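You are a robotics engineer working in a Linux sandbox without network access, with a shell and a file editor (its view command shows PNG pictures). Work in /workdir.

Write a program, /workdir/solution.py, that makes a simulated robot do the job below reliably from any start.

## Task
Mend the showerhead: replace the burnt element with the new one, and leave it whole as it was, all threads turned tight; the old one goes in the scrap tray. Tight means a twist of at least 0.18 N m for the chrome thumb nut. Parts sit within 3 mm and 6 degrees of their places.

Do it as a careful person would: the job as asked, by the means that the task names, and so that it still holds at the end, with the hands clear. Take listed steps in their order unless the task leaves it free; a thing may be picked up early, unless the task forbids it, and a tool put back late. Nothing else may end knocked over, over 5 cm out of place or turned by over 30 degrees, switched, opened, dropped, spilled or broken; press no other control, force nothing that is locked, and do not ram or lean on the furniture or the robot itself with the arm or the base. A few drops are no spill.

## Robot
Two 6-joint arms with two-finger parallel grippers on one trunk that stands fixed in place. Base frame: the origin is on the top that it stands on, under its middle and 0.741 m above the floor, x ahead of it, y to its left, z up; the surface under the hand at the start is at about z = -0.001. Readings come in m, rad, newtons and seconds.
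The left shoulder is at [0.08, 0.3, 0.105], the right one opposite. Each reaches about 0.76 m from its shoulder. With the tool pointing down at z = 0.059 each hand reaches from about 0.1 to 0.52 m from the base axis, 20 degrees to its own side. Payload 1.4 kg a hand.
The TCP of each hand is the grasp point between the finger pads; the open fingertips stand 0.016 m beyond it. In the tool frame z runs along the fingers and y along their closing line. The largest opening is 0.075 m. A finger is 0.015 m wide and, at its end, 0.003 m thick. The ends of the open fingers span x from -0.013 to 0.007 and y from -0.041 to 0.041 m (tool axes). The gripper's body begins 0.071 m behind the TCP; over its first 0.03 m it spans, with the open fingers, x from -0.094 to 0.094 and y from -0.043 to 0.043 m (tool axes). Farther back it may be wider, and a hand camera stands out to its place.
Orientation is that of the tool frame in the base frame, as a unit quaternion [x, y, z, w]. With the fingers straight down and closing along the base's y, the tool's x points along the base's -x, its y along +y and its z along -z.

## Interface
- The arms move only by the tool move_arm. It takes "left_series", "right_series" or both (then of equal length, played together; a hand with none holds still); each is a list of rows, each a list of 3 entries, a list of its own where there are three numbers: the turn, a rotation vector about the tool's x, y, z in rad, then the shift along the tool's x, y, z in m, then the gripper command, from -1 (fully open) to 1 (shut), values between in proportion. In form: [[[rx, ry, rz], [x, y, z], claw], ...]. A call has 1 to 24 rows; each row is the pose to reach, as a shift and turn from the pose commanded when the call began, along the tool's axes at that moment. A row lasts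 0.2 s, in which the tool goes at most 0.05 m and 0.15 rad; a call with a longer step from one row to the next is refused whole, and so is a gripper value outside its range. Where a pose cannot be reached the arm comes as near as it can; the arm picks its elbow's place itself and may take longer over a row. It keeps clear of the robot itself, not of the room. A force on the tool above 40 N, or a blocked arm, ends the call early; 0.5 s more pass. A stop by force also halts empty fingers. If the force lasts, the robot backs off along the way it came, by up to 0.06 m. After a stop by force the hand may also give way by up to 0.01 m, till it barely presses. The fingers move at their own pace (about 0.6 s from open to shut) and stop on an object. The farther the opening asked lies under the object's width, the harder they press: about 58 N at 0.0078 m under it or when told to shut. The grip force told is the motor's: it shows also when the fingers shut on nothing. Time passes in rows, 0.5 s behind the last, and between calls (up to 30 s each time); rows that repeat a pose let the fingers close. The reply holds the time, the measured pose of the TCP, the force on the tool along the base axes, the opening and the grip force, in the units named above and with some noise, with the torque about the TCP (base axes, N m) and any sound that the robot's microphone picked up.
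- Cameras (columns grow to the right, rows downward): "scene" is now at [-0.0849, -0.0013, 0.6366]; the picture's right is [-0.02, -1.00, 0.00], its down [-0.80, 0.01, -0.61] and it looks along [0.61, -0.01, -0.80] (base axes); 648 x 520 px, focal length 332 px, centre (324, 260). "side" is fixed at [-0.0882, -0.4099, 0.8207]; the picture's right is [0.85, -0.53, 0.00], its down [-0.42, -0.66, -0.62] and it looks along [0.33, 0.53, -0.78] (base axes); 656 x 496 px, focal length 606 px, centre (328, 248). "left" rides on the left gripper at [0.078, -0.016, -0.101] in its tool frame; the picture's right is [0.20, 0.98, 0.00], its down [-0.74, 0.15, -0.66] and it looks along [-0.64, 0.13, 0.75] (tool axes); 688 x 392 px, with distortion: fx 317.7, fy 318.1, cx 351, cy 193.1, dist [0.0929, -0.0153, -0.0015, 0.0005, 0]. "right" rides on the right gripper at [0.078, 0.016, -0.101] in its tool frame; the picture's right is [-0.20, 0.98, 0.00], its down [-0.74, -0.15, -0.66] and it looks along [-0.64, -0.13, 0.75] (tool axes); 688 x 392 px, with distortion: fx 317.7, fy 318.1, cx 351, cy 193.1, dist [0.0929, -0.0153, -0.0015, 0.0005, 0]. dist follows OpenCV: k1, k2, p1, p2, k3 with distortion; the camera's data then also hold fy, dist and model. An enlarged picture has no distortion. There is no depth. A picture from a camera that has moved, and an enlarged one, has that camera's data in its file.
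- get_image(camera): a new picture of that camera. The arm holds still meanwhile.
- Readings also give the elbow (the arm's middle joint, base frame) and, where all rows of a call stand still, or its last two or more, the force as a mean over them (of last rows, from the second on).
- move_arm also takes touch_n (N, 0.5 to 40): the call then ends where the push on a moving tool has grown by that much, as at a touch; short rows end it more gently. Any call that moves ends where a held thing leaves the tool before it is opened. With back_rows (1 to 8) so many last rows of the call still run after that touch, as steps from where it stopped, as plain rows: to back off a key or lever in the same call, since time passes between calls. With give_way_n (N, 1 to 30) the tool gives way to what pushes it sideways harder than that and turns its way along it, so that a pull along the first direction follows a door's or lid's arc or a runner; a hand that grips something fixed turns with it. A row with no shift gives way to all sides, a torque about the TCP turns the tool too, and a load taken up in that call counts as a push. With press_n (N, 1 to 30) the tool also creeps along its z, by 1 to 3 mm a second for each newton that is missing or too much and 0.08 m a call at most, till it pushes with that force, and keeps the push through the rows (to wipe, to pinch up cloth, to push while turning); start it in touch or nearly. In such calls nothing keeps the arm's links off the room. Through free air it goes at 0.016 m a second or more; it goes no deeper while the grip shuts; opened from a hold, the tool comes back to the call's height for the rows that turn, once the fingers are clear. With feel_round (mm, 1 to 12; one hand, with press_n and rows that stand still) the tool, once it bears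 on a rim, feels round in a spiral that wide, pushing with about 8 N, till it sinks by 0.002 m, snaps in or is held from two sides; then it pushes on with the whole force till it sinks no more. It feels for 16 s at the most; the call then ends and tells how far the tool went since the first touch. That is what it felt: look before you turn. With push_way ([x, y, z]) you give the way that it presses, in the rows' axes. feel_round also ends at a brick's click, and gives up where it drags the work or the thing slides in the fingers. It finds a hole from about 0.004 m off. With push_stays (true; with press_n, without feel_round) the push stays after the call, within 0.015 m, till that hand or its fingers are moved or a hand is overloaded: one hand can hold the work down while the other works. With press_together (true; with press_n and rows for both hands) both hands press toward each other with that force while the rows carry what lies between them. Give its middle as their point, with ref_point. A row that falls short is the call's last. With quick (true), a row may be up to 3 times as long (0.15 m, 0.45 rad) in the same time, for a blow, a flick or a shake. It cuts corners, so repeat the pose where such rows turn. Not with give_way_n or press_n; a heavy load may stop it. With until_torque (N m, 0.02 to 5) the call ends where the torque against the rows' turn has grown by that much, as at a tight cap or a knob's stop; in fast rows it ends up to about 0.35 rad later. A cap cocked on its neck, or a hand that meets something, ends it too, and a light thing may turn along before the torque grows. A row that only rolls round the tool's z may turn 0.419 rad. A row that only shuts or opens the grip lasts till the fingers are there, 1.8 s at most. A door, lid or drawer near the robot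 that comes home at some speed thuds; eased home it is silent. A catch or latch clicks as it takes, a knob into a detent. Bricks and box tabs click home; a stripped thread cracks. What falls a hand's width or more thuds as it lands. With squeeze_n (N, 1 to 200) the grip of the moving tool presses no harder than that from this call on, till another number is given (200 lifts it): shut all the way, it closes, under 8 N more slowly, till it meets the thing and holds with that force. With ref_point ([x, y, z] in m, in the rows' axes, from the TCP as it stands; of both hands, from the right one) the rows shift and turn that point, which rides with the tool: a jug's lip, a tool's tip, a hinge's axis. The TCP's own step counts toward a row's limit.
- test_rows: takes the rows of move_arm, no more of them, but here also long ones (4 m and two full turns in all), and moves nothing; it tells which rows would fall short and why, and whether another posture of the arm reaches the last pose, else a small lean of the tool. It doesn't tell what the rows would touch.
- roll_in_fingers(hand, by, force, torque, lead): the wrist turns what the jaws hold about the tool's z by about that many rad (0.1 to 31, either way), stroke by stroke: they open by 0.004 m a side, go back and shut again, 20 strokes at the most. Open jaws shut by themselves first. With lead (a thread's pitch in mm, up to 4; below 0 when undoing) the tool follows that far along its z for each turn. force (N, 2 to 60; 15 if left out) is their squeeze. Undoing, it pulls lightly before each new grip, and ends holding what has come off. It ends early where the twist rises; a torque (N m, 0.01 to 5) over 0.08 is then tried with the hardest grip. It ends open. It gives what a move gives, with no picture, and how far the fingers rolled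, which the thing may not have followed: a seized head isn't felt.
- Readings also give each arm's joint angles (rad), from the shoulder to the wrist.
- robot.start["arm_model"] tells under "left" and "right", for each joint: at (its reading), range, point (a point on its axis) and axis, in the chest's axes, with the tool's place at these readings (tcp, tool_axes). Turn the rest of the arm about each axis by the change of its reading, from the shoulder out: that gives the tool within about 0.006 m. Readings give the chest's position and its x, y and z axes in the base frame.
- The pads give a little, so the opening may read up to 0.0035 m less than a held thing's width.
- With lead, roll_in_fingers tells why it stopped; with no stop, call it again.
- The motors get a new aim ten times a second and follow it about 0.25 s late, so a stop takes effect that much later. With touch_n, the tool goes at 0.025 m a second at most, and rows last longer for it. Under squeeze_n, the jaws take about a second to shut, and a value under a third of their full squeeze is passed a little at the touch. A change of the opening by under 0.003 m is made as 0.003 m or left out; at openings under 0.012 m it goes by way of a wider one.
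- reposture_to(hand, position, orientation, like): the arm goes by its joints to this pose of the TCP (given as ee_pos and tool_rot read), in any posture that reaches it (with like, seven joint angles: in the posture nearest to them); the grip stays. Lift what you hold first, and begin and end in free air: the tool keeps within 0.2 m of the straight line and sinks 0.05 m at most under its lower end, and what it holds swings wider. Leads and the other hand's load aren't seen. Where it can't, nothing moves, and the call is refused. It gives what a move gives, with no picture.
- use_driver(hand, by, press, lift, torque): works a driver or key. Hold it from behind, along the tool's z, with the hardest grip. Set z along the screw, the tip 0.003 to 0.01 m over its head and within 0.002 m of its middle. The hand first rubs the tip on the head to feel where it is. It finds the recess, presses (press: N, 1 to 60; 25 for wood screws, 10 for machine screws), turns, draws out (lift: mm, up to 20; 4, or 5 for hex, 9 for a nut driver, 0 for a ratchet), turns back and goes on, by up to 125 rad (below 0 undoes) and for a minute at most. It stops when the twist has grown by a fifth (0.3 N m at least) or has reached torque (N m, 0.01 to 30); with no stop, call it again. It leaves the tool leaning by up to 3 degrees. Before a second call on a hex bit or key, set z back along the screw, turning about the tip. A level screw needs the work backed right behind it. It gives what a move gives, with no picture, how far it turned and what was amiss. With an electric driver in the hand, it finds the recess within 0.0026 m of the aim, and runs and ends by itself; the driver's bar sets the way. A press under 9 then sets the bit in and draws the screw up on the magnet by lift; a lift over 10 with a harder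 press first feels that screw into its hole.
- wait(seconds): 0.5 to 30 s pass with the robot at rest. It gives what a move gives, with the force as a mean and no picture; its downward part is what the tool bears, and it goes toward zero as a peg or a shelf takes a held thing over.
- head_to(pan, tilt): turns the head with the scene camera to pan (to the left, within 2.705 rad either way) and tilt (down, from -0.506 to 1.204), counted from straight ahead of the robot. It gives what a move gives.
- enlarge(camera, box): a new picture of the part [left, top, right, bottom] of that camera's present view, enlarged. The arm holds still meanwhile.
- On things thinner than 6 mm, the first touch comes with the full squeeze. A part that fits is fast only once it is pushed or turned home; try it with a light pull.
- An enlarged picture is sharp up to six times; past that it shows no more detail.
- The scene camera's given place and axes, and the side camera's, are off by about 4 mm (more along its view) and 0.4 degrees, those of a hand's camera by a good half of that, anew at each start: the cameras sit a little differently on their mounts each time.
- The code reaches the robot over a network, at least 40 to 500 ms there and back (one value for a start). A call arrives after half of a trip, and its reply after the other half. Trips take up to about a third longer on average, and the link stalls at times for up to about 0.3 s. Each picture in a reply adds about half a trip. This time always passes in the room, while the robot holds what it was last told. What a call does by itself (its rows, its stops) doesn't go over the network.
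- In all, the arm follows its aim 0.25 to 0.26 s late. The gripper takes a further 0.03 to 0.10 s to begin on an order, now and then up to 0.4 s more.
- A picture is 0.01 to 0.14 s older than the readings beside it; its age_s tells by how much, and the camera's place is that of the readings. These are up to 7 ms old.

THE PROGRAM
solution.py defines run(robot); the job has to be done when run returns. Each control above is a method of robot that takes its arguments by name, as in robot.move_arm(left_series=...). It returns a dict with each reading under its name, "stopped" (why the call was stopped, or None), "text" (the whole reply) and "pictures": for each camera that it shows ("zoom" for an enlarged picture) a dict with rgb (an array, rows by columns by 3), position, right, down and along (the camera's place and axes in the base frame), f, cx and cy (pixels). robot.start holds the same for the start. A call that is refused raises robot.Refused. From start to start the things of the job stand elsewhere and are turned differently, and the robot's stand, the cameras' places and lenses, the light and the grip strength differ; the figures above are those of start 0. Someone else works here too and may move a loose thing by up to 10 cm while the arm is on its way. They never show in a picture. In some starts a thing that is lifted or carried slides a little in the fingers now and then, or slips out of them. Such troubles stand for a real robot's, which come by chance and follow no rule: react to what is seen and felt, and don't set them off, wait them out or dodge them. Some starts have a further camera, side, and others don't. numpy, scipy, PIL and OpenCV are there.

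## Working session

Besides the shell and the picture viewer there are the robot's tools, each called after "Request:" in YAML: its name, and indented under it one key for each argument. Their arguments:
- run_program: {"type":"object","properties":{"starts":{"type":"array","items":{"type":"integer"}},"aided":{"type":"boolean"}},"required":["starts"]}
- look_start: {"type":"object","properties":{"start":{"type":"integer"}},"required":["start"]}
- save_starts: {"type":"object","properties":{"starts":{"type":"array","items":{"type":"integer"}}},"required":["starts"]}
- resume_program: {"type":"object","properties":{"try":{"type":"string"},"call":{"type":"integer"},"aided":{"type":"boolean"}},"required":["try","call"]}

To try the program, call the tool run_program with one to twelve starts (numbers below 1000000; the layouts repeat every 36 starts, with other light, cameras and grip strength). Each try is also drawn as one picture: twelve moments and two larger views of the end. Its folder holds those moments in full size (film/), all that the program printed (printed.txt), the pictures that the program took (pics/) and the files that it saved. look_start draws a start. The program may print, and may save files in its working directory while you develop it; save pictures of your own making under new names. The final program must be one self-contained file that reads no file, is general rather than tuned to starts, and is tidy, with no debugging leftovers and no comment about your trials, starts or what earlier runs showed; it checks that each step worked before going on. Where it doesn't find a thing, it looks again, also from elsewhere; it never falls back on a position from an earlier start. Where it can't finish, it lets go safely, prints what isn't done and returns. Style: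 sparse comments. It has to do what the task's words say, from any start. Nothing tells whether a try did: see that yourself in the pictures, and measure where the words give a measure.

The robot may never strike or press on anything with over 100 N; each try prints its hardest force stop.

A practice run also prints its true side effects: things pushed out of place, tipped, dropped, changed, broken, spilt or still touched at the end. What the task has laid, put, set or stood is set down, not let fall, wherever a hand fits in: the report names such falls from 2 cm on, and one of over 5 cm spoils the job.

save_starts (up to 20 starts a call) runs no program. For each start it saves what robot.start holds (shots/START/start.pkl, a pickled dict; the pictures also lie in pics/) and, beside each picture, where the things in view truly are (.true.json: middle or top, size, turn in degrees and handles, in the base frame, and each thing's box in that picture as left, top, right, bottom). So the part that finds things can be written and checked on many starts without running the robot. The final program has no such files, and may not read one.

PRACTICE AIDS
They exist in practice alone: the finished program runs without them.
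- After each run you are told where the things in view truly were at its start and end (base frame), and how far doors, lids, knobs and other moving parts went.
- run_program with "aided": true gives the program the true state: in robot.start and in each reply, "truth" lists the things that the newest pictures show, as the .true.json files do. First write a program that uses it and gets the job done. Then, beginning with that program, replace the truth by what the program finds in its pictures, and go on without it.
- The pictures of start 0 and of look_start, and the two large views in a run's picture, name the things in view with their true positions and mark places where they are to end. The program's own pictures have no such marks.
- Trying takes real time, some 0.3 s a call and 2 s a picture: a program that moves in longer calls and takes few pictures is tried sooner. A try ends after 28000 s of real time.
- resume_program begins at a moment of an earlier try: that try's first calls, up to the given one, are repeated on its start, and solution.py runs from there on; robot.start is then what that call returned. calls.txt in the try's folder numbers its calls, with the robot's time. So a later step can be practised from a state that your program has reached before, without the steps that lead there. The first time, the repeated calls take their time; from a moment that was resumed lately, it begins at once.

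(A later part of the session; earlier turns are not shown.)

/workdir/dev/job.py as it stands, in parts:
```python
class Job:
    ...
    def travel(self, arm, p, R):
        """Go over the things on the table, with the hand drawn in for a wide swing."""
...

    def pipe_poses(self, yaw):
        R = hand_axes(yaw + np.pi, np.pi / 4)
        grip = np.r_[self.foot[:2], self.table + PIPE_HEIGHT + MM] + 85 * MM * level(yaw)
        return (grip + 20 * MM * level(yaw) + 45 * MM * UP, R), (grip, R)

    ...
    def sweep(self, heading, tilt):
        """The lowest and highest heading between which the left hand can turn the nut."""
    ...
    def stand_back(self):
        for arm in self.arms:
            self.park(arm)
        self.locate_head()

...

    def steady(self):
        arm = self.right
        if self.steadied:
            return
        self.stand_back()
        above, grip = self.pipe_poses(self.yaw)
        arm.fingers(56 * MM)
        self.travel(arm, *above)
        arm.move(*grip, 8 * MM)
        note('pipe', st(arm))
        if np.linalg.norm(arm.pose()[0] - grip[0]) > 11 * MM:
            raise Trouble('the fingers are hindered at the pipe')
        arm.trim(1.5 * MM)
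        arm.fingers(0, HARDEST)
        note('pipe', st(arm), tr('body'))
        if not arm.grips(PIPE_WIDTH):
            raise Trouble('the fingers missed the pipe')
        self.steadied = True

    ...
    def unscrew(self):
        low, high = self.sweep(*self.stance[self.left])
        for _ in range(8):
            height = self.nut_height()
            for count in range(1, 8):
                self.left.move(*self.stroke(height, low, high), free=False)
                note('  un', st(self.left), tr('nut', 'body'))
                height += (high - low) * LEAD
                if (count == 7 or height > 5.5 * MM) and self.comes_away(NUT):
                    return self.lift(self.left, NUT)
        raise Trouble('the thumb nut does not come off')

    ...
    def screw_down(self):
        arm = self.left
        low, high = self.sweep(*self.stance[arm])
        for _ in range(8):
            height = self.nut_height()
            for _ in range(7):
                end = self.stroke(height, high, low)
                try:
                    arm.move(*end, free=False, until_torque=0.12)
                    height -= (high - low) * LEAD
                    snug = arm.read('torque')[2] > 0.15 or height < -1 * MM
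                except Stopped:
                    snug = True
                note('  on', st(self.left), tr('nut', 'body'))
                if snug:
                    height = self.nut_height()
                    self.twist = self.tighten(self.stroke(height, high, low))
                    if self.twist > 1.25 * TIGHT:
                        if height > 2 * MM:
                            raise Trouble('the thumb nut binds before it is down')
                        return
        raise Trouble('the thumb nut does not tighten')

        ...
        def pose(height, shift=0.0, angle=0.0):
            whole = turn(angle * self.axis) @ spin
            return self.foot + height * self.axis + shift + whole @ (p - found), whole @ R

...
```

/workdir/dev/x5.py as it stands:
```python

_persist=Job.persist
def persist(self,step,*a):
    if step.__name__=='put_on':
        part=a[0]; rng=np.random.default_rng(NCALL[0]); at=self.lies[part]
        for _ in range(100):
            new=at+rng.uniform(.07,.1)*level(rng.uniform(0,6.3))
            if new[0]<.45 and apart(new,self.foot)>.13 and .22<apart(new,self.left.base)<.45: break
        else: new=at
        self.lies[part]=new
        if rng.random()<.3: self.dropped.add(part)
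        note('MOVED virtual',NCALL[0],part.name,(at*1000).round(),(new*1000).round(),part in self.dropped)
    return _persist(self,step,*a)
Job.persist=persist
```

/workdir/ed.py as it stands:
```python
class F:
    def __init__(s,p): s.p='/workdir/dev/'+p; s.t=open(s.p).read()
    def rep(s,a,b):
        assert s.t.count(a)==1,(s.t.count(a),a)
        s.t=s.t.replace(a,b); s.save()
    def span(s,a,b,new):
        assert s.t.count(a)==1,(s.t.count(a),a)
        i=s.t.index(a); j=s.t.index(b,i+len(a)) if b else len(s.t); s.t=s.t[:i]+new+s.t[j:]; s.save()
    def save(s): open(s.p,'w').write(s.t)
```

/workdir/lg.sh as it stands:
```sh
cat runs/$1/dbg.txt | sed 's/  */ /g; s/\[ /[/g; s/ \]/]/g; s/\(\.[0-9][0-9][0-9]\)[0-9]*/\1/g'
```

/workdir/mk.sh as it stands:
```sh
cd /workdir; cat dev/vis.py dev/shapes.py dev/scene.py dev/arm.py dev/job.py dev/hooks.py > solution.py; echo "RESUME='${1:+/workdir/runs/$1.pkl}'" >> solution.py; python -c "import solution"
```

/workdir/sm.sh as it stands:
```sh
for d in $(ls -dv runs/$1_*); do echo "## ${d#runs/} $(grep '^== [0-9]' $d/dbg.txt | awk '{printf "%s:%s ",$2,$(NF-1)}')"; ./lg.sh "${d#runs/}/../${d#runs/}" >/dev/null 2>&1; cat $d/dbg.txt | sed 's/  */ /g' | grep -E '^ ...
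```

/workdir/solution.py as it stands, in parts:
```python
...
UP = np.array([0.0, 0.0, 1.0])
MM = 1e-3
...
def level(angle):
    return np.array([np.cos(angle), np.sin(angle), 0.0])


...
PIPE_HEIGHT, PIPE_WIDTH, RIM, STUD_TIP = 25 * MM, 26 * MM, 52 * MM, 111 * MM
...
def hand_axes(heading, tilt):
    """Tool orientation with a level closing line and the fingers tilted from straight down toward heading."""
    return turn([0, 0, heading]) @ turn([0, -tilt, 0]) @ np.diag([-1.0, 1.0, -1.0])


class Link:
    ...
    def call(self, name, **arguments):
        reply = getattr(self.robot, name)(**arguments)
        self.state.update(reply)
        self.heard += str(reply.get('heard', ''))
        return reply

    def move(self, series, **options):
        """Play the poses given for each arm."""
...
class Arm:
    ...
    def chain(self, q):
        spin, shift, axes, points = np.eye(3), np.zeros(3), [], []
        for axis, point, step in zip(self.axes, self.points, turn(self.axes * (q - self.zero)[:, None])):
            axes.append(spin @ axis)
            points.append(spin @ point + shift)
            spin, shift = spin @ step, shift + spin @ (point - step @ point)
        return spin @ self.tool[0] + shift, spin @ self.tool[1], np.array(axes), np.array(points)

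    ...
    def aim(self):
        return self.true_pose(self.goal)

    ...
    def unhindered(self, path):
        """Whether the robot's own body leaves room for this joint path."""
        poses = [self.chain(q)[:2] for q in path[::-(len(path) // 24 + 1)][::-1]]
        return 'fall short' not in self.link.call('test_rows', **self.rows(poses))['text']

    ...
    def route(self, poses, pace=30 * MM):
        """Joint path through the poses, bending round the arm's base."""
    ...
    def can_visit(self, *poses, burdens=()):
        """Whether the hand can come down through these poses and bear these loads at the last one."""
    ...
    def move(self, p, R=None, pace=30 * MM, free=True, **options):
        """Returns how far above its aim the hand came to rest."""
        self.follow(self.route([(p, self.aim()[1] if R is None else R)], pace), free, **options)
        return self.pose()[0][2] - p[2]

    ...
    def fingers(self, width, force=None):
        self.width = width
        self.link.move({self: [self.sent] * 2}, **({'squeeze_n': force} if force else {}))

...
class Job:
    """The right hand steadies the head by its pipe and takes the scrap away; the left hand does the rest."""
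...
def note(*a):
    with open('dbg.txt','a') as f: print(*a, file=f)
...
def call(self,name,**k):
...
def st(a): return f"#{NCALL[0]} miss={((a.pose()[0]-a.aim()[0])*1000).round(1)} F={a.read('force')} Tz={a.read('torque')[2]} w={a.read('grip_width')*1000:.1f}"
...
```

Request:
run_program:
  starts: [23,27,29,18,20,26,28,30,32,4]
  aided: true

```text
start 23: the program ran to its end; ended at 1420 s after 881 calls; force stops 0; side effects: none; picture: runs/054_start23/film.png
truly, at the start (base frame, m): shower head body middle [0.308, 0.079, 0.048], turned -82.0 degrees; pale blue spray plate middle [0.304, 0.107, 0.066], turned -82.0 degrees; new element middle [0.218, 0.343, 0.015], turned 71.0 degrees; chrome thumb nut middle [0.304, 0.107, 0.102], turned -82.0 degrees; scrap tray inside top [0.253, -0.144, -0.003], turned -99.0 degrees; shower parts tray middle [0.278, 0.338, -0.001], turned -89.0 degrees; scrap tray middle [0.253, -0.144, -0.001], turned -99.0 degrees; shower head leaflet middle [0.517, 0.067, 0.126], turned -93.0 degrees
truly, at the end (base frame, m): shower head body middle [0.316, 0.085, 0.048], turned -85.0 degrees; pale blue spray plate middle [0.313, 0.112, 0.066], turned -105.0 degrees; new element middle [0.314, 0.112, 0.051], turned 26.0 degrees; chrome thumb nut middle [0.314, 0.112, 0.102], turned -4.0 degrees; burnt element middle [0.254, -0.143, 0.015], turned -117.0 degrees; scrap tray inside top [0.253, -0.144, -0.003], turned -99.0 degrees; shower parts tray middle [0.278, 0.338, -0.001], turned -89.0 degrees; scrap tray middle [0.253, -0.144, -0.001], turned -99.0 degrees

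start 27: the program ran to its end; ended at 1269 s after 720 calls; force stops 0; side effects: sh body is still touched; picture: runs/054_start27/film.png
truly, at the start (base frame, m): shower head body middle [0.187, 0.034, 0.053], turned -88.0 degrees; pale blue spray plate middle [0.186, 0.062, 0.07], turned -88.0 degrees; new element middle [0.225, 0.278, 0.019], turned -162.0 degrees; chrome thumb nut middle [0.186, 0.062, 0.106], turned -88.0 degrees; scrap tray inside top [0.263, -0.164, 0.001], turned -106.0 degrees; shower parts tray middle [0.256, 0.307, 0.004], turned -86.0 degrees; scrap tray middle [0.263, -0.164, 0.004], turned -106.0 degrees; shower head leaflet middle [0.558, -0.022, 0.13], turned -86.0 degrees
truly, at the end (base frame, m): shower head body middle [0.191, 0.035, 0.053], turned -87.0 degrees; grey heating chamber middle [0.323, 0.328, 0.022], turned -83.0 degrees; pale blue spray plate middle [0.367, 0.122, 0.024], turned -120.0 degrees; new element middle [0.225, 0.278, 0.019], turned -162.0 degrees; chrome thumb nut middle [0.312, 0.467, 0.006], turned -40.0 degrees; burnt element middle [0.19, 0.063, 0.056], turned -87.0 degrees; scrap tray inside top [0.263, -0.164, 0.001], turned -106.0 degrees; scrap tray middle [0.263, -0.164, 0.004], turned -106.0 degrees; shower parts tray middle [0.256, 0.307, 0.004], turned -86.0 degrees; shower head leaflet middle [0.558, -0.022, 0.13], turned -86.0 degrees

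start 29: the program ran to its end; ended at 1620 s after 936 calls; force stops 0; side effects: none; picture: runs/054_start29/film.png
truly, at the start (base frame, m): shower head body middle [0.34, -0.012, 0.055], turned -83.0 degrees; pale blue spray plate middle [0.336, 0.016, 0.073], turned -83.0 degrees; new element middle [0.251, 0.265, 0.022], turned 148.0 degrees; chrome thumb nut middle [0.336, 0.016, 0.109], turned -83.0 degrees; scrap tray inside top [0.307, -0.219, 0.004], turned -61.0 degrees; shower parts tray middle [0.292, 0.278, 0.006], turned -92.0 degrees; scrap tray middle [0.307, -0.219, 0.006], turned -61.0 degrees; shower head leaflet middle [0.553, -0.055, 0.132], turned -91.0 degrees
truly, at the end (base frame, m): shower head body middle [0.349, -0.01, 0.055], turned -81.0 degrees; pale blue spray plate middle [0.344, 0.018, 0.073], turned -126.0 degrees; new element middle [0.345, 0.018, 0.058], turned 142.0 degrees; chrome thumb nut middle [0.345, 0.018, 0.109], turned 3.0 degrees; burnt element middle [0.3, -0.228, 0.022], turned -112.0 degrees; scrap tray inside top [0.307, -0.219, 0.004], turned -61.0 degrees; shower parts tray middle [0.293, 0.278, 0.006], turned -92.0 degrees; scrap tray middle [0.307, -0.219, 0.006], turned -61.0 degrees

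start 18: the program ran to its end; ended at 1799 s after 893 calls; force stops 0; side effects: none; picture: runs/054_start18/film.png
truly, at the start (base frame, m): shower head body middle [0.244, 0.031, 0.05], turned -86.0 degrees; pale blue spray plate middle [0.242, 0.059, 0.067], turned -86.0 degrees; new element middle [0.272, 0.324, 0.016], turned 92.0 degrees; chrome thumb nut middle [0.242, 0.059, 0.103], turned -86.0 degrees; scrap tray inside top [0.3, -0.226, -0.002], turned -125.0 degrees; shower parts tray middle [0.33, 0.332, 0.001], turned -80.0 degrees; scrap tray middle [0.3, -0.226, 0.001], turned -125.0 degrees; shower head leaflet middle [0.593, 0.05, 0.127], turned -97.0 degrees
truly, at the end (base frame, m): shower head body middle [0.255, 0.038, 0.05], turned -83.0 degrees; pale blue spray plate middle [0.251, 0.066, 0.067], turned -94.0 degrees; new element middle [0.251, 0.066, 0.053], turned 93.0 degrees; chrome thumb nut middle [0.251, 0.066, 0.103], turned -10.0 degrees; burnt element middle [0.311, -0.226, 0.016], turned -140.0 degrees; scrap tray inside top [0.3, -0.226, -0.002], turned -125.0 degrees; shower parts tray middle [0.33, 0.332, 0.001], turned -80.0 degrees; scrap tray middle [0.3, -0.226, 0.001], turned -125.0 degrees

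start 20: the program ran to its end; ended at 1762 s after 951 calls; force stops 0; side effects: none; picture: runs/054_start20/film.png
truly, at the start (base frame, m): shower head body middle [0.257, 0.019, 0.049], turned -96.0 degrees; pale blue spray plate middle [0.26, 0.047, 0.066], turned -96.0 degrees; new element middle [0.203, 0.239, 0.015], turned -71.0 degrees; chrome thumb nut middle [0.26, 0.047, 0.102], turned -96.0 degrees; scrap tray inside top [0.251, -0.173, -0.003], turned -78.0 degrees; shower parts tray middle [0.287, 0.254, 0.0], turned -91.0 degrees; scrap tray middle [0.251, -0.173, 0.0], turned -78.0 degrees; shower head leaflet middle [0.521, 0.018, 0.126], turned -91.0 degrees
truly, at the end (base frame, m): shower head body middle [0.268, 0.019, 0.049], turned -94.0 degrees; pale blue spray plate middle [0.27, 0.047, 0.066], turned -155.0 degrees; new element middle [0.27, 0.047, 0.052], turned -85.0 degrees; chrome thumb nut middle [0.27, 0.047, 0.102], turned -21.0 degrees; burnt element middle [0.302, -0.161, 0.015], turned -130.0 degrees; scrap tray inside top [0.251, -0.173, -0.003], turned -78.0 degrees; shower parts tray middle [0.287, 0.254, 0.0], turned -91.0 degrees; scrap tray middle [0.251, -0.173, 0.0], turned -78.0 degrees

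start 26: the program ran to its end; ended at 1616 s after 940 calls; force stops 0; side effects: none; picture: runs/054_start26/film.png
truly, at the start (base frame, m): shower head body middle [0.33, 0.065, 0.052], turned -53.0 degrees; pale blue spray plate middle [0.314, 0.087, 0.07], turned -53.0 degrees; new element middle [0.26, 0.24, 0.019], turned 78.0 degrees; chrome thumb nut middle [0.314, 0.087, 0.106], turned -53.0 degrees; scrap tray inside top [0.269, -0.182, 0.001], turned -66.0 degrees; shower parts tray middle [0.332, 0.283, 0.003], turned -95.0 degrees; scrap tray middle [0.269, -0.182, 0.003], turned -66.0 degrees; shower head leaflet middle [0.561, 0.015, 0.13], turned -98.0 degrees
truly, at the end (base frame, m): shower head body middle [0.336, 0.069, 0.052], turned -53.0 degrees; pale blue spray plate middle [0.32, 0.091, 0.07], turned -54.0 degrees; new element middle [0.32, 0.091, 0.055], turned 129.0 degrees; chrome thumb nut middle [0.32, 0.091, 0.106], turned 19.0 degrees; burnt element middle [0.279, -0.182, 0.019], turned -129.0 degrees; scrap tray inside top [0.269, -0.182, 0.001], turned -66.0 degrees; shower parts tray middle [0.332, 0.283, 0.003], turned -95.0 degrees; scrap tray middle [0.269, -0.182, 0.003], turned -66.0 degrees

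start 28: the program ran to its end; ended at 1553 s after 884 calls; force stops 0; side effects: none; picture: runs/054_start28/film.png
truly, at the start (base frame, m): shower head body middle [0.264, -0.056, 0.053], turned -110.0 degrees; pale blue spray plate middle [0.274, -0.029, 0.071], turned -110.0 degrees; new element middle [0.271, 0.17, 0.02], turned 121.0 degrees; chrome thumb nut middle [0.274, -0.029, 0.107], turned -110.0 degrees; scrap tray inside top [0.295, -0.283, 0.002], turned -103.0 degrees; scrap tray middle [0.295, -0.283, 0.004], turned -103.0 degrees; shower parts tray middle [0.284, 0.187, 0.004], turned -87.0 degrees; shower head leaflet middle [0.557, 0.041, 0.13], turned -84.0 degrees
truly, at the end (base frame, m): shower head body middle [0.273, -0.053, 0.053], turned -106.0 degrees; pale blue spray plate middle [0.281, -0.026, 0.071], turned -106.0 degrees; chrome thumb nut middle [0.281, -0.026, 0.107], turned -119.0 degrees; burnt element middle [0.298, -0.287, 0.02], turned -157.0 degrees; scrap tray inside top [0.295, -0.283, 0.002], turned -103.0 degrees; scrap tray middle [0.295, -0.283, 0.004], turned -103.0 degrees; shower parts tray middle [0.284, 0.187, 0.004], turned -87.0 degrees

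start 30: the program ran to its end; ended at 1704 s after 1056 calls; force stops 0; side effects: none; picture: runs/054_start30/film.png
truly, at the start (base frame, m): shower head body middle [0.362, -0.068, 0.048], turned -71.0 degrees; pale blue spray plate middle [0.352, -0.042, 0.066], turned -71.0 degrees; new element middle [0.3, 0.213, 0.015], turned -177.0 degrees; chrome thumb nut middle [0.352, -0.042, 0.102], turned -71.0 degrees; scrap tray inside top [0.254, -0.279, -0.003], turned -91.0 degrees; shower parts tray middle [0.339, 0.21, -0.001], turned -96.0 degrees; scrap tray middle [0.254, -0.279, -0.001], turned -91.0 degrees; shower head leaflet middle [0.596, -0.009, 0.125], turned -90.0 degrees
truly, at the end (base frame, m): shower head body middle [0.37, -0.061, 0.048], turned -72.0 degrees; pale blue spray plate middle [0.361, -0.035, 0.066], turned -80.0 degrees; chrome thumb nut middle [0.362, -0.035, 0.102], turned -28.0 degrees; burnt element middle [0.293, -0.28, 0.015], turned -120.0 degrees; scrap tray inside top [0.254, -0.279, -0.003], turned -91.0 degrees; scrap tray middle [0.254, -0.279, -0.001], turned -91.0 degrees; shower parts tray middle [0.339, 0.21, -0.001], turned -96.0 degrees

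start 32: the program ran to its end; ended at 1978 s after 1039 calls; force stops 0; side effects: none; picture: runs/054_start32/film.png
truly, at the start (base frame, m): shower head body middle [0.245, -0.032, 0.052], turned -113.0 degrees; pale blue spray plate middle [0.256, -0.007, 0.07], turned -113.0 degrees; new element middle [0.245, 0.232, 0.019], turned -97.0 degrees; chrome thumb nut middle [0.256, -0.007, 0.106], turned -113.0 degrees; scrap tray inside top [0.252, -0.277, 0.001], turned -63.0 degrees; shower parts tray middle [0.275, 0.237, 0.003], turned -78.0 degrees; scrap tray middle [0.252, -0.277, 0.003], turned -63.0 degrees; shower head leaflet middle [0.577, -0.077, 0.129], turned -82.0 degrees
truly, at the end (base frame, m): shower head body middle [0.254, -0.03, 0.052], turned -114.0 degrees; pale blue spray plate middle [0.265, -0.005, 0.07], turned -114.0 degrees; new element middle [0.266, -0.004, 0.055], turned -130.0 degrees; chrome thumb nut middle [0.266, -0.004, 0.106], turned -11.0 degrees; burnt element middle [0.26, -0.285, 0.019], turned -156.0 degrees; scrap tray inside top [0.252, -0.277, 0.001], turned -63.0 degrees; scrap tray middle [0.252, -0.277, 0.003], turned -63.0 degrees; shower parts tray middle [0.275, 0.237, 0.003], turned -78.0 degrees

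start 4: the program ran to its end; ended at 1549 s after 1036 calls; force stops 0; side effects: none; picture: runs/054_start4/film.png
truly, at the start (base frame, m): shower head body middle [0.322, -0.084, 0.049], turned -135.0 degrees; pale blue spray plate middle [0.342, -0.065, 0.067], turned -135.0 degrees; new element middle [0.237, 0.163, 0.016], turned 62.0 degrees; chrome thumb nut middle [0.342, -0.065, 0.103], turned -135.0 degrees; scrap tray inside top [0.274, -0.292, -0.002], turned -96.0 degrees; scrap tray middle [0.274, -0.292, 0.0], turned -96.0 degrees; shower parts tray middle [0.277, 0.16, 0.0], turned -97.0 degrees; shower head leaflet middle [0.571, -0.001, 0.126], turned -82.0 degrees
truly, at the end (base frame, m): shower head body middle [0.33, -0.083, 0.049], turned -135.0 degrees; pale blue spray plate middle [0.35, -0.063, 0.067], turned -135.0 degrees; chrome thumb nut middle [0.35, -0.063, 0.103], turned -69.0 degrees; burnt element middle [0.277, -0.292, 0.016], turned -156.0 degrees; scrap tray inside top [0.274, -0.292, -0.002], turned -96.0 degrees; scrap tray middle [0.274, -0.292, 0.0], turned -96.0 degrees; shower parts tray middle [0.277, 0.16, 0.0], turned -97.0 degrees
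```

```bash
cd /workdir && ./sm.sh 054 150 | grep -v -e '^stance' -e 'torque grew' -e "Trouble('dropped"
```

```text
## 054_start4 0:0 1:68 2:70 3:91 4:133 5:352 6:395 7:431 8:526 9:632 10:672 11:720 12:995 13:1034 
MOVED 549 new element [0.236, 0.163, 0.1] [0.236, 0.163, 0.016] 0
HEARD 549 thud
MOVED drop 551 new element 86 new:[236 163 16] y62 t0
HEARD 760 thud
MOVED drop 762 thumb nut 124 nut:[219 15 3] y-78 t0
== DONE 1036
## 054_start18 0:0 1:69 2:71 3:80 4:89 5:278 6:317 7:372 8:469 9:574 10:611 11:653 12:877 13:891 
MOVED drop 338 heating chamber 49 chamber:[244 62 55] y-85 t0
MOVED 491 new element [0.272, 0.324, 0.084] [0.272, 0.324, 0.016] 0
MOVED drop 493 new element 68 new:[272 324 16] y92 t0
== DONE 893
## 054_start20 0:0 1:69 2:71 3:80 4:89 5:278 6:317 7:349 8:450 9:511 10:568 11:664 12:935 13:949 
MOVED 522 grey heating chamber [0.324, 0.426, 0.014] [0.363, 0.46, 0.014] 0
MOVED 591 pale blue spray plate [0.321, 0.255, 0.09] [0.321, 0.255, 0.024] 0
MOVED drop 593 spray plate 63 plate:[321 255 24] y-101 t0
MOVED 701 chrome thumb nut [0.421, 0.413, 0.119] [0.422, 0.413, 0.002] 0
HEARD 701 thud
MOVED drop 703 thumb nut 115 nut:[422 413 2] y6 t0
== DONE 951
## 054_start23 0:0 1:74 2:76 3:85 4:94 5:279 6:318 7:373 8:503 9:558 10:600 11:640 12:865 13:879 
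MOVED drop 339 heating chamber 53 chamber:[305 107 54] y-82 t0
MOVED 455 burnt element [0.31, 0.107, 0.103] [0.31, 0.107, 0.052] 0
MOVED drop 457 burnt element 26 burnt:[310 107 52] y-87 t0
== DONE 881
## 054_start26 0:0 1:68 2:70 3:79 4:108 5:298 6:337 7:368 8:487 9:595 10:634 11:673 12:902 13:938 
MOVED 443 burnt element [0.319, 0.087, 0.103] [0.319, 0.088, 0.056] 0
MOVED drop 445 burnt element 21 burnt:[319 88 56] y-86 t0
MOVED 509 new element [0.263, 0.24, 0.105] [0.263, 0.239, 0.019] 0
HEARD 509 thud
MOVED drop 511 new element 84 new:[263 239 19] y77 t0
== DONE 940
## 054_start27 0:0 1:70 2:72 3:81 4:90 5:548 6:608 7:641 
MOVED drop 576 spray plate 49 plate:[188 62 70] y-88 t0
SHORT [('left hand out of reach, approached as far as the arm can', 'row 4 (row 4: the arm would meet the other arm; short by 0.008 m and 0.0 rad)')]
TROUBLE 662 scrap_element Trouble('a move fell short'
SHORT [('left hand out of reach, approached as far as the arm can', 'row 3 (row 3: the arm would meet the other arm; short by 0.006 m and 0.0 rad)')]
TROUBLE 673 scrap_element Trouble('a move fell short'
SHORT [('left hand out of reach, approached as far as the arm can', 'row 3 (row 3: the arm would meet the other arm; short by 0.006 m and 0.0 rad)')]
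TROUBLE 692 scrap_element Trouble('a move fell short'
SHORT [('left hand out of reach, approached as far as the arm can', 'row 3 (row 3: the arm would meet the other arm; short by 0.004 m and 0.0 rad)')]
TROUBLE 701 scrap_element Trouble('a move fell short'
SHORT [('left hand out of reach, approached as far as the arm can', 'row 4 (row 4: the arm would meet the other arm; short by 0.007 m and 0.0 rad)')]
TROUBLE 710 scrap_element Trouble('a move fell short'
SHORT [('left hand out of reach, approached as far as the arm can', 'row 3 (row 3: the arm would meet the other arm; short by 0.005 m and 0.0 rad)')]
TROUBLE 720 scrap_element Trouble('a move fell short'
== FAIL Traceback (most recent call last):
## 054_start28 0:0 1:67 2:69 3:86 4:124 5:306 6:348 7:384 8:508 9:569 10:608 11:646 12:869 13:882 
MOVED 463 burnt element [0.277, -0.028, 0.113] [0.277, -0.027, 0.057] 0
MOVED drop 465 burnt element 29 burnt:[277 -27 57] y-110 t0
== DONE 884
## 054_start29 0:0 1:67 2:69 3:78 4:87 5:280 6:330 7:388 8:490 9:602 10:644 11:687 12:920 13:934 
MOVED 349 grey heating chamber [0.337, 0.015, 0.115] [0.336, 0.016, 0.061] 0
MOVED drop 351 heating chamber 28 chamber:[336 16 61] y-82 t0
MOVED 512 new element [0.251, 0.264, 0.07] [0.251, 0.264, 0.022] 0
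MOVED drop 514 new element 48 new:[251 264 22] y148 t0
== DONE 936
## 054_start30 0:0 1:70 2:72 3:81 4:111 5:329 6:399 7:458 8:557 9:626 10:668 11:710 12:1015 13:1054 
MOVED drop 360 spray plate 27 plate:[354 -41 66] y-92 t0
MOVED 418 grey heating chamber [0.353, -0.04, 0.1] [0.355, -0.041, 0.054] 0
MOVED drop 420 heating chamber 21 chamber:[355 -41 54] y-85 t0
HEARD 751 thud
MOVED drop 753 thumb nut 120 nut:[362 173 6] y-67 t0
== DONE 1056
## 054_start32 0:0 1:67 2:69 3:90 4:131 5:355 6:420 7:452 8:553 9:663 10:706 11:748 12:1024 13:1037 
MOVED drop 315 thumb nut 2 nut:[258 -3 112] y7 t0
MOVED drop 384 spray plate 23 plate:[258 -2 70] y-102 t0
MOVED 575 new element [0.243, 0.232, 0.113] [0.242, 0.232, 0.019] 0
MOVED drop 577 new element 93 new:[242 232 19] y-98 t0
MOVED 772 chrome thumb nut [0.365, 0.094, 0.006] [0.408, 0.017, 0.006] 0
== DONE 1039
```

```bash
cd /workdir; ./lg.sh 054_start27 | sed -n '/== 7/,$p' | cut -c1-200 | head -50; ./lg.sh 054_start27 | grep -E '^(cal|stance)'; ./lg.sh 053_start27 | grep -E '^(cal|stance)'; ./lg.sh 053_start27 | sed -n '/== 7/,/== 8/p' | cut -c1-200 | head -14
```

```text
== 7 scrapping the burnt element 641 1122.0
head [189.984 63.71 1.712] 0.83 -87.6 0.76 body:[189 35 53] y-87 t0
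pipe #654 miss=[-0.1 1. 0.2] F=[0.3 0.8 -0.4] Tz=0.0 w=56.1
pipe #655 miss=[0.2 0.8 0.3] F=[-0.2 0.6 -0.1] Tz=0.07 w=25.1 body:[190 35 53] y-86 t0
inspect [190.3 64.8 1.4] [0.3 -0.2] 0.76 burnt element -0.4 0.54 burnt:[189 63 56] y-86 t0
SHORT [('left hand out of reach, approached as far as the arm can', 'row 4 (row 4: the arm would meet the other arm; short by 0.008 m and 0.0 rad)')]
TROUBLE 662 scrap_element Trouble('a move fell short') body:[191 35 53] y-87 t0 | plate:[367 122 24] y-120 t0 | new:[225 278 19] y-162 t0 | nut:[312 467 6] y-40 t0 | tray:[256 307 4] y-86 t0 | tray:[2
inspect [190.3 64.5 1.5] [0.3 -0.2] 0.76 burnt element -0.4 0.5 burnt:[189 63 56] y-87 t0
SHORT [('left hand out of reach, approached as far as the arm can', 'row 3 (row 3: the arm would meet the other arm; short by 0.006 m and 0.0 rad)')]
TROUBLE 673 scrap_element Trouble('a move fell short') body:[191 35 53] y-87 t0 | plate:[367 122 24] y-120 t0 | new:[225 278 19] y-162 t0 | nut:[312 467 6] y-40 t0 | tray:[256 307 4] y-86 t0 | tray:[2
inspect [190.2 64.4 1.3] [0.4 -0.2] 0.76 burnt element -0.4 0.51 burnt:[189 63 56] y-87 t0
SHORT [('left hand out of reach, approached as far as the arm can', 'row 3 (row 3: the arm would meet the other arm; short by 0.006 m and 0.0 rad)')]
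TROUBLE 692 scrap_element Trouble('a move fell short') body:[191 35 53] y-87 t0 | plate:[367 122 24] y-120 t0 | new:[225 278 19] y-162 t0 | nut:[312 467 6] y-40 t0 | tray:[256 307 4] y-86 t0 | tray:[2
inspect [190.8 64.7 1.1] [0.4 -0.1] 0.76 burnt element -0.4 0.52 burnt:[189 63 56] y-87 t0
SHORT [('left hand out of reach, approached as far as the arm can', 'row 3 (row 3: the arm would meet the other arm; short by 0.004 m and 0.0 rad)')]
TROUBLE 701 scrap_element Trouble('a move fell short') body:[191 35 53] y-87 t0 | plate:[367 122 24] y-120 t0 | new:[225 278 19] y-162 t0 | nut:[312 467 6] y-40 t0 | tray:[256 307 4] y-86 t0 | tray:[2
inspect [190.4 64.4 1.5] [0.3 -0.2] 0.75 burnt element -0.0 0.49 burnt:[190 63 56] y-87 t0
SHORT [('left hand out of reach, approached as far as the arm can', 'row 4 (row 4: the arm would meet the other arm; short by 0.007 m and 0.0 rad)')]
TROUBLE 710 scrap_element Trouble('a move fell short') body:[191 35 53] y-87 t0 | plate:[367 122 24] y-120 t0 | new:[225 278 19] y-162 t0 | nut:[312 467 6] y-40 t0 | tray:[256 307 4] y-86 t0 | tray:[2
inspect [190.5 64.2 1.3] [0.4 -0.2] 0.76 burnt element -0.4 0.5 burnt:[190 63 56] y-87 t0
SHORT [('left hand out of reach, approached as far as the arm can', 'row 3 (row 3: the arm would meet the other arm; short by 0.005 m and 0.0 rad)')]
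TROUBLE 720 scrap_element Trouble('a move fell short') body:[191 35 53] y-87 t0 | plate:[367 122 24] y-120 t0 | new:[225 278 19] y-162 t0 | nut:[312 467 6] y-40 t0 | tray:[256 307 4] y-86 t0 | tray:[2
== FAIL Traceback (most recent call last):
 File "solution.py", line 1774, in run
 job.persist(*step)
 ~~~~~~~~~~~^^^^^^^
 File "solution.py", line 1704, in persist
 return step(*arguments)
 File "solution.py", line 1561, in scrap_element
 self.take_up(self.right, OLD)
 ~~~~~~~~~~~~^^^^^^^^^^^^^^^^^
 File "solution.py", line 1524, in take_up
 self.unscrew() if part is NUT else self.pull_free(part)
 ~~~~~~~~~~~~~~^^^^^^
 File "solution.py", line 1472, in pull_free
 self.grasp_on_stud(arm, part)
 ~~~~~~~~~~~~~~~~~~^^^^^^^^^^^
 File "solution.py", line 1487, in grasp_on_stud
 self.grasp(arm, part, grip - part.grip * UP, hand_axes(*self.stance[arm]))
 ~~~~~~~~~~^^^^^^^^^^^^^^^^^^^^^^^^^^^^^^^^^^^^^^^^^^^^^^^^^^^^^^^^^^^^^^^^
 File "solution.py", line 1098, in grasp
 arm.move(foot + part.grip * UP, R, 6 * MM)
 ~~~~~~~~^^^^^^^^^^^^^^^^^^^^^^^^^^^^^^^^^^
 File "solution.py", line 692, in move
 self.follow(self.route([(p, self.aim()[1] if R is None else R)], pace), free, **options)
 ~~~~~~~~~~~^^^^^^^^^^^^^^^^^^^^^^^^^^^^^^^^^^^^^^^^^^^^^^^^^^^^^^^^^^^^^^^^^^^^^^^^^^^^^
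 File "solution.py", line 685, in follow
 self.play(rows, **options)
 ~~~~~~~~~^^^^^^^^^^^^^^^^^
 File "solution.py", line 608, in play
cal [-20.5 0.6 1.3 17.4 -2.8 41.7 -0.2 -0. -27.3 -7.3 0. 18.4 -55.5 22.3 0.9 1.7 -7.4 8.8 -2.9] 1.244
stance [-88. -88. 0. 2. 20. -84. 25. 70. 17.]
stance [-88. -88. 0. 2. 20. -84. 25. 70. 17.]
cal [-21.5 0.3 6. 14.2 -2.5 41.9 -0.4 -0.2 -29.4 -7.1 -0.2 15.8 -56. 21.7 1.1 4. -6.7 9. -3.6] 1.093
stance [-88. -88. 0. 2. 20. -84. 25. 70. 17.]
stance [-88. -88. 0. 2. 20. -83. 25. 70. 17.]
== 7 scrapping the burnt element 343 663.9
head [191.452 64.515 0.908] 0.83 -87.2 0.76 body:[190 36 53] y-87 t0
pipe #356 miss=[-0.2 0. 0.2] F=[0.3 0.9 -0.4] Tz=0.0 w=56.1
pipe #357 miss=[0. -0.1 0.2] F=[0. -0.2 0.] Tz=0.1 w=25.4 body:[191 36 53] y-86 t0
inspect [191.1 65.5 0.7] [0.3 -0.1] 0.76 burnt element -0.4 0.53 burnt:[190 64 56] y-86 t0
pinch #365 miss=[-0.3 -0.8 -0.1] F=[0.3 1. -0.2] Tz=0.02 w=26.1 burnt:[190 64 56] y-86 t0
 pull 4 #369 miss=[-0.2 -0.9 0.2] F=[0.1 0.6 -1.3] Tz=-0.02 w=25.7 burnt:[190 64 56] y-86 t0 | body:[192 36 53] y-86 t0
 pull 6 #372 miss=[0.1 -0.9 0.3] F=[-0.6 0.5 -2.5] Tz=0.02 w=25.7 burnt:[190 64 56] y-86 t0 | body:[192 36 53] y-86 t0
 pull 8 #375 miss=[0.2 -0.9 0.6] F=[0.1 0.8 -3.5] Tz=-0.04 w=25.7 burnt:[190 64 56] y-86 t0 | body:[192 36 53] y-86 t0
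 pull 10 #378 miss=[0.3 -1. 0.7] F=[-0.4 0.1 -3.6] Tz=-0.02 w=25.7 burnt:[190 64 56] y-86 t0 | body:[192 36 53] y-86 t0
HEARD 381 pop
 pull 12 #381 miss=[1.1 -2. 6.9] F=[-0.7 1.1 -2.6] Tz=0.03 w=25.7 burnt:[190 63 62] y-86 t0 | body:[192 35 53] y-86 t0
inspect [194.8 64.1 0.2] [-0. -0.1] 0.74 burnt element 1.5 0.55 burnt:[190 63 57] y-87 t0
pinch #408 miss=[-0.9 0.5 -0.1] F=[1.2 0.4 0.4] Tz=0.0 w=24.4 burnt:[190 63 57] y-87 t0
```

```bash
cd /workdir && ./lg.sh 054_start27 | sed -n '/== 4/,/== 5/p' | grep -vE '^(pinch)' | cut -c1-150 | awk 'NR<16 || /inspect|tug/' | head -70
```

```text
== 4 taking off the thumb nut 90 97.5
spot [0.306 0.47 0.001] 0.030
head [188.717 62.758 0.614] 0.75 -87.6 0.77 body:[187 34 53] y-88 t0
pipe #102 miss=[1.9 0.5 1.] F=[0.2 0.5 0.2] Tz=-0.02 w=56.1
pipe #104 miss=[-0.6 0.2 0.3] F=[2.1 -0.3 -0.5] Tz=0.04 w=25.1 body:[188 34 53] y-87 t0
inspect [189. 64. 1.3] [0.2 -0.3] 0.68 thumb nut -0.0 0.47 nut:[187 62 106] y-87 t0
inspect [188.5 63.8 1.2] [0.2 -0.3] 0.69 thumb nut 0.0 0.45 nut:[187 62 106] y-87 t0
 un #128 miss=[-0.6 -0.6 -0.4] F=[0.5 -0.4 0.1] Tz=0.02 w=24.4 nut:[187 62 106] y-47 t0 | body:[188 34 53] y-87 t0
 un #135 miss=[-0.9 -0.4 -0.2] F=[1.2 -1.2 -0.1] Tz=-0.01 w=24.4 nut:[187 62 106] y-8 t0 | body:[189 34 53] y-87 t0
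 un #141 miss=[-0.5 -0.1 -0.6] F=[0.9 0.3 0.7] Tz=-0.01 w=24.8 nut:[187 62 107] y33 t0 | body:[189 34 53] y-87 t0
 un #147 miss=[-0.8 -0.5 0.9] F=[0.7 1. 0.] Tz=-0.05 w=24.8 nut:[187 62 107] y73 t0 | body:[189 34 53] y-87 t0
 un #153 miss=[-0.8 -0.4 -0.6] F=[0.6 0.1 -0.6] Tz=-0.02 w=24.8 nut:[187 62 107] y113 t0 | body:[189 34 53] y-87 t0
 un #159 miss=[-1.4 -0.7 -0.2] F=[0.8 -0.3 0.9] Tz=0.0 w=24.8 nut:[187 62 107] y153 t0 | body:[189 34 53] y-87 t0
 un #165 miss=[-1.6 -1. 0.3] F=[0.6 -0.7 0.3] Tz=-0.02 w=24.4 nut:[187 62 107] y-167 t0 | body:[189 34 53] y-87 t0
 tug 0.006 5.5
inspect [188.3 63.7 1.] [0.2 -0.2] 0.63 thumb nut 0.7 0.52 nut:[187 62 107] y-167 t0
 tug 0.006 5.1
inspect [188.6 63.6 1.] [0.2 -0.3] 0.62 thumb nut 1.5 0.53 nut:[188 62 108] y113 t0
 tug 0.006 4.6
inspect [189. 63.8 1.2] [0.2 -0.3] 0.61 thumb nut 2.3 0.56 nut:[188 62 109] y33 t0
 tug 0.006 5.8
inspect [189.3 64. 1.1] [0.2 -0.3] 0.6 thumb nut 3.0 0.56 nut:[188 63 109] y-47 t0
 tug 0.006 5.8
inspect [188.9 63.8 1.3] [0.2 -0.2] 0.59 thumb nut 3.9 0.56 nut:[188 63 110] y-128 t0
 tug 0.006 5.5
inspect [189.5 64.3 1.1] [0.2 -0.2] 0.58 thumb nut 4.7 0.56 nut:[188 63 111] y151 t0
 tug 0.006 5.3
inspect [189.3 64. 1.1] [0.2 -0.3] 0.58 thumb nut 5.4 0.56 nut:[188 63 112] y72 t0
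 tug 0.006 5.4
 tug 0.006 5.3
 tug 0.006 5.8
 tug 0.006 5.4
 tug 0.006 5.4
 tug 0.006 0.7
 tug 0.014 0.0
```

```bash
cd /workdir && cat > dev/x7.py <<'EOF'

def pair(self,yaw,heading,tilt,h,shift,rt=np.pi/4,r=.085):
    L,R=self.arms
    S=hand_axes(yaw+np.pi,rt); grip=np.r_[self.foot[:2],self.table+.026]+r*level(yaw)
    try:
        pr=R.route([(grip+.12*UP+.02*level(yaw),S),(grip,S)],.06)
        g=self.foot+h*UP+shift*level(yaw); Q=hand_axes(heading,tilt)
        pl=L.route([(np.r_[g[:2],.16],Q),(g,Q)],.06)
    except Trouble: return 'ik'
    pick=lambda p:[p[int(round(i))] for i in np.linspace(0,len(p)-1,7)[1:]]
    rows={**R.rows([R.chain(q)[:2] for q in pick(pr)+[pr[-1]]*6]),**L.rows([L.chain(q)[:2] for q in [pl[0]]*6+pick(pl)])}
    t=self.link.call('test_rows',**rows)['text']
    return None if 'fall short' not in t else t
def clearance(self,*a,**k):
    t=pair(self,*a,-.02,**k)
    if t: return 'x' if 'other arm' in t else '?'
    lo,hi=-.02,.06
    for _ in range(4):
        m=(lo+hi)/2
        if pair(self,*a,m,**k): hi=m
        else: lo=m
    return round(lo*1000)
def probe(self):
    y=self.yaw; note(pair(self,y,y+np.pi/2,.35,.075,.03))
    for dy in (-30,-15,0,10):
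        yaw=y+np.radians(dy)
        note('yaw',round(np.degrees(yaw)),[[clearance(self,yaw,yaw+np.pi/2+d,t,.075) for d in (-.3,0,.3)] for t in (.2,.35,.52)],clearance(self,yaw,yaw+np.pi/2,.35,.11))
    note('rt',[clearance(self,y,y+np.pi/2,.35,.075,rt=t) for t in (.6,.7,.87)])
    for x in (.19,.22,.26,.32):
        out=[]
        for yy in (.12,.06,0,-.08):
            self.foot=np.array([x,yy,self.table]); out.append(clearance(self,y,y+np.pi/2,.35,.075))
        note('x',x,out)
_steps=Job.steps
Job.steps=lambda self:_steps(self)[:1]+[('probe',lambda:probe(self)),('end',lambda:0)]
EOF
./mk.sh && cat dev/x7.py >> solution.py && python -c "import solution"
```

```text
(no output)
```

Request:
run_program:
  starts: [27]
  aided: true

```text
start 27: the program ran to its end; ended at 263 s after 362 calls; force stops 0; side effects: none; picture: runs/055_start27/film.png
truly, at the start (base frame, m): shower head body middle [0.187, 0.034, 0.053], turned -88.0 degrees; pale blue spray plate middle [0.186, 0.062, 0.07], turned -88.0 degrees; new element middle [0.225, 0.278, 0.019], turned -162.0 degrees; chrome thumb nut middle [0.186, 0.062, 0.106], turned -88.0 degrees; scrap tray inside top [0.263, -0.164, 0.001], turned -106.0 degrees; shower parts tray middle [0.256, 0.307, 0.004], turned -86.0 degrees; scrap tray middle [0.263, -0.164, 0.004], turned -106.0 degrees; shower head leaflet middle [0.558, -0.022, 0.13], turned -86.0 degrees
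truly, at the end (base frame, m): shower head body middle [0.187, 0.034, 0.053], turned -88.0 degrees; pale blue spray plate middle [0.186, 0.062, 0.07], turned -88.0 degrees; new element middle [0.225, 0.278, 0.019], turned -162.0 degrees; chrome thumb nut middle [0.186, 0.062, 0.106], turned -88.0 degrees; scrap tray inside top [0.263, -0.164, 0.001], turned -106.0 degrees; shower parts tray middle [0.256, 0.307, 0.004], turned -86.0 degrees; scrap tray middle [0.263, -0.164, 0.004], turned -106.0 degrees
```

```bash
cd /workdir; ./lg.sh 055_start27 | sed -n '/== 1/,$p' | cut -c1-600
```

```text
== 1 probe 70 97.3
left hand would fall short: row 11, 12 (row 11: the arm would meet the other arm; short by 0.012 m and 0.017 rad; another posture of the arm reaches the last pose)
yaw -118 [[55, 25, 25], [50, 20, 20], [55, 20, 5]] 55
yaw -103 [[5, 15, 15], [5, 15, 5], [5, 10, -15]] 45
yaw -88 [[0, 5, 0], [0, 0, -5], [10, 15, 20]] 25
yaw -78 [[5, 5, 10], [10, 20, 20], [30, 25, 30]] 25
rt ['x', -15, 20]
x 0.19 [0, 5, 20, 25]
x 0.22 [10, 10, 20, 20]
x 0.26 [15, 15, 25, 20]
x 0.32 [15, 20, 30, 15]
== 2 end 362 97.3
== DONE 362 body:[187 34 53] y-88 t0 | plate:[186 62 70] y-88 t0 | new:[225 278 19] y-162 t0 | nut:[186 62 106] y-88 t0 | tray:[256 307 4] y-86 t0 | tray:[263 -164 4] y-106 t0 | leaflet:[558 -22 130] y-86 t0
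```

```bash
cd /workdir; cat > tmp/e.py <<'EOF'
from ed import F
f=F('job.py')
f.rep("""    def pipe_poses(self, yaw):
        R = hand_axes(yaw + np.pi, np.pi / 4)
        grip = np.r_[self.foot[:2], self.table + PIPE_HEIGHT + MM] + 85 * MM * level(yaw)
""","""    def pipe_poses(self, yaw, slack=0.0):
        \"\"\"The right hand's poses above the pipe and on it. Slack draws it back from the left hand.\"\"\"
        R = hand_axes(yaw + np.pi, np.pi / 4 + 0.08 * slack)
        grip = np.r_[self.foot[:2], self.table + PIPE_HEIGHT + MM] + 85 * MM * level(yaw)
        grip += slack * (9 * MM * level(yaw) + 2.5 * MM * UP)
""")
f.rep("""    def steady(self):
        arm = self.right
        if self.steadied:
            return
        self.stand_back()
        above, grip = self.pipe_poses(self.yaw)
        arm.fingers(56 * MM)
        self.travel(arm, *above)
        arm.move(*grip, 8 * MM)
        note('pipe', st(arm))
        if np.linalg.norm(arm.pose()[0] - grip[0]) > 11 * MM:
""","""    def left_has_room(self):
        heading, tilt = self.stance[self.left]
        nearer = self.foot + 15 * MM * level(self.yaw)
        poses = (0.16, heading), (0.075, heading), (0.11, heading), (0.11, self.sweep(heading, tilt)[0])
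        return self.left.unhindered(self.left.route([(nearer + z * UP, hand_axes(h, tilt)) for z, h in poses], 0.06))

    def steady(self):
        arm = self.right
        if self.steadied:
            return
        self.stand_back()
        above, grip = self.pipe_poses(self.yaw)
        arm.fingers(56 * MM)
        self.travel(arm, *above)
        arm.move(*grip, 8 * MM)
        for slack in (0.35, 0.7, 1):
            grip = self.pipe_poses(self.yaw, slack)[1]
            if self.left_has_room() or not arm.can_visit(grip, burdens=[-10]):
                break
            arm.move(*grip, 8 * MM)
            note('stance slack', slack)
        note('pipe', st(arm))
        if np.linalg.norm(arm.pose()[0] - arm.aim()[0]) > 11 * MM:
""")
f.rep("""        low, high = self.sweep(*self.stance[self.left])
        for _ in range(8):""","""        low, high = self.sweep(*self.stance[self.left])
        for _ in range(12):""")
f.rep("""        low, high = self.sweep(*self.stance[arm])
        for _ in range(8):""","""        low, high = self.sweep(*self.stance[arm])
        for _ in range(12):""")
EOF
PYTHONPATH=. python tmp/e.py; grep -n "slack" dev/job.py
cat > dev/x8.py <<'EOF'

_room=Job.left_has_room
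def room(self):
    r=_room(self); note('stance room',r)
    return r and int(self.home[0][1]*1e5)%2==0
Job.left_has_room=room
EOF
./mk.sh && cat dev/x5.py dev/x8.py >> solution.py && python -c "import solution" && tail -5 solution.py
```

```text
504:    def pipe_poses(self, yaw, slack=0.0):
506:        R = hand_axes(yaw + np.pi, np.pi / 4 + 0.08 * slack)
508:        grip += slack * (9 * MM * level(yaw) + 2.5 * MM * UP)
650:        for slack in (0.35, 0.7, 1):
651:            grip = self.pipe_poses(self.yaw, slack)[1]
655:            note('stance slack', slack)
_room=Job.left_has_room
def room(self):
    r=_room(self); note('stance room',r)
    return r and int(self.home[0][1]*1e5)%2==0
Job.left_has_room=room
```

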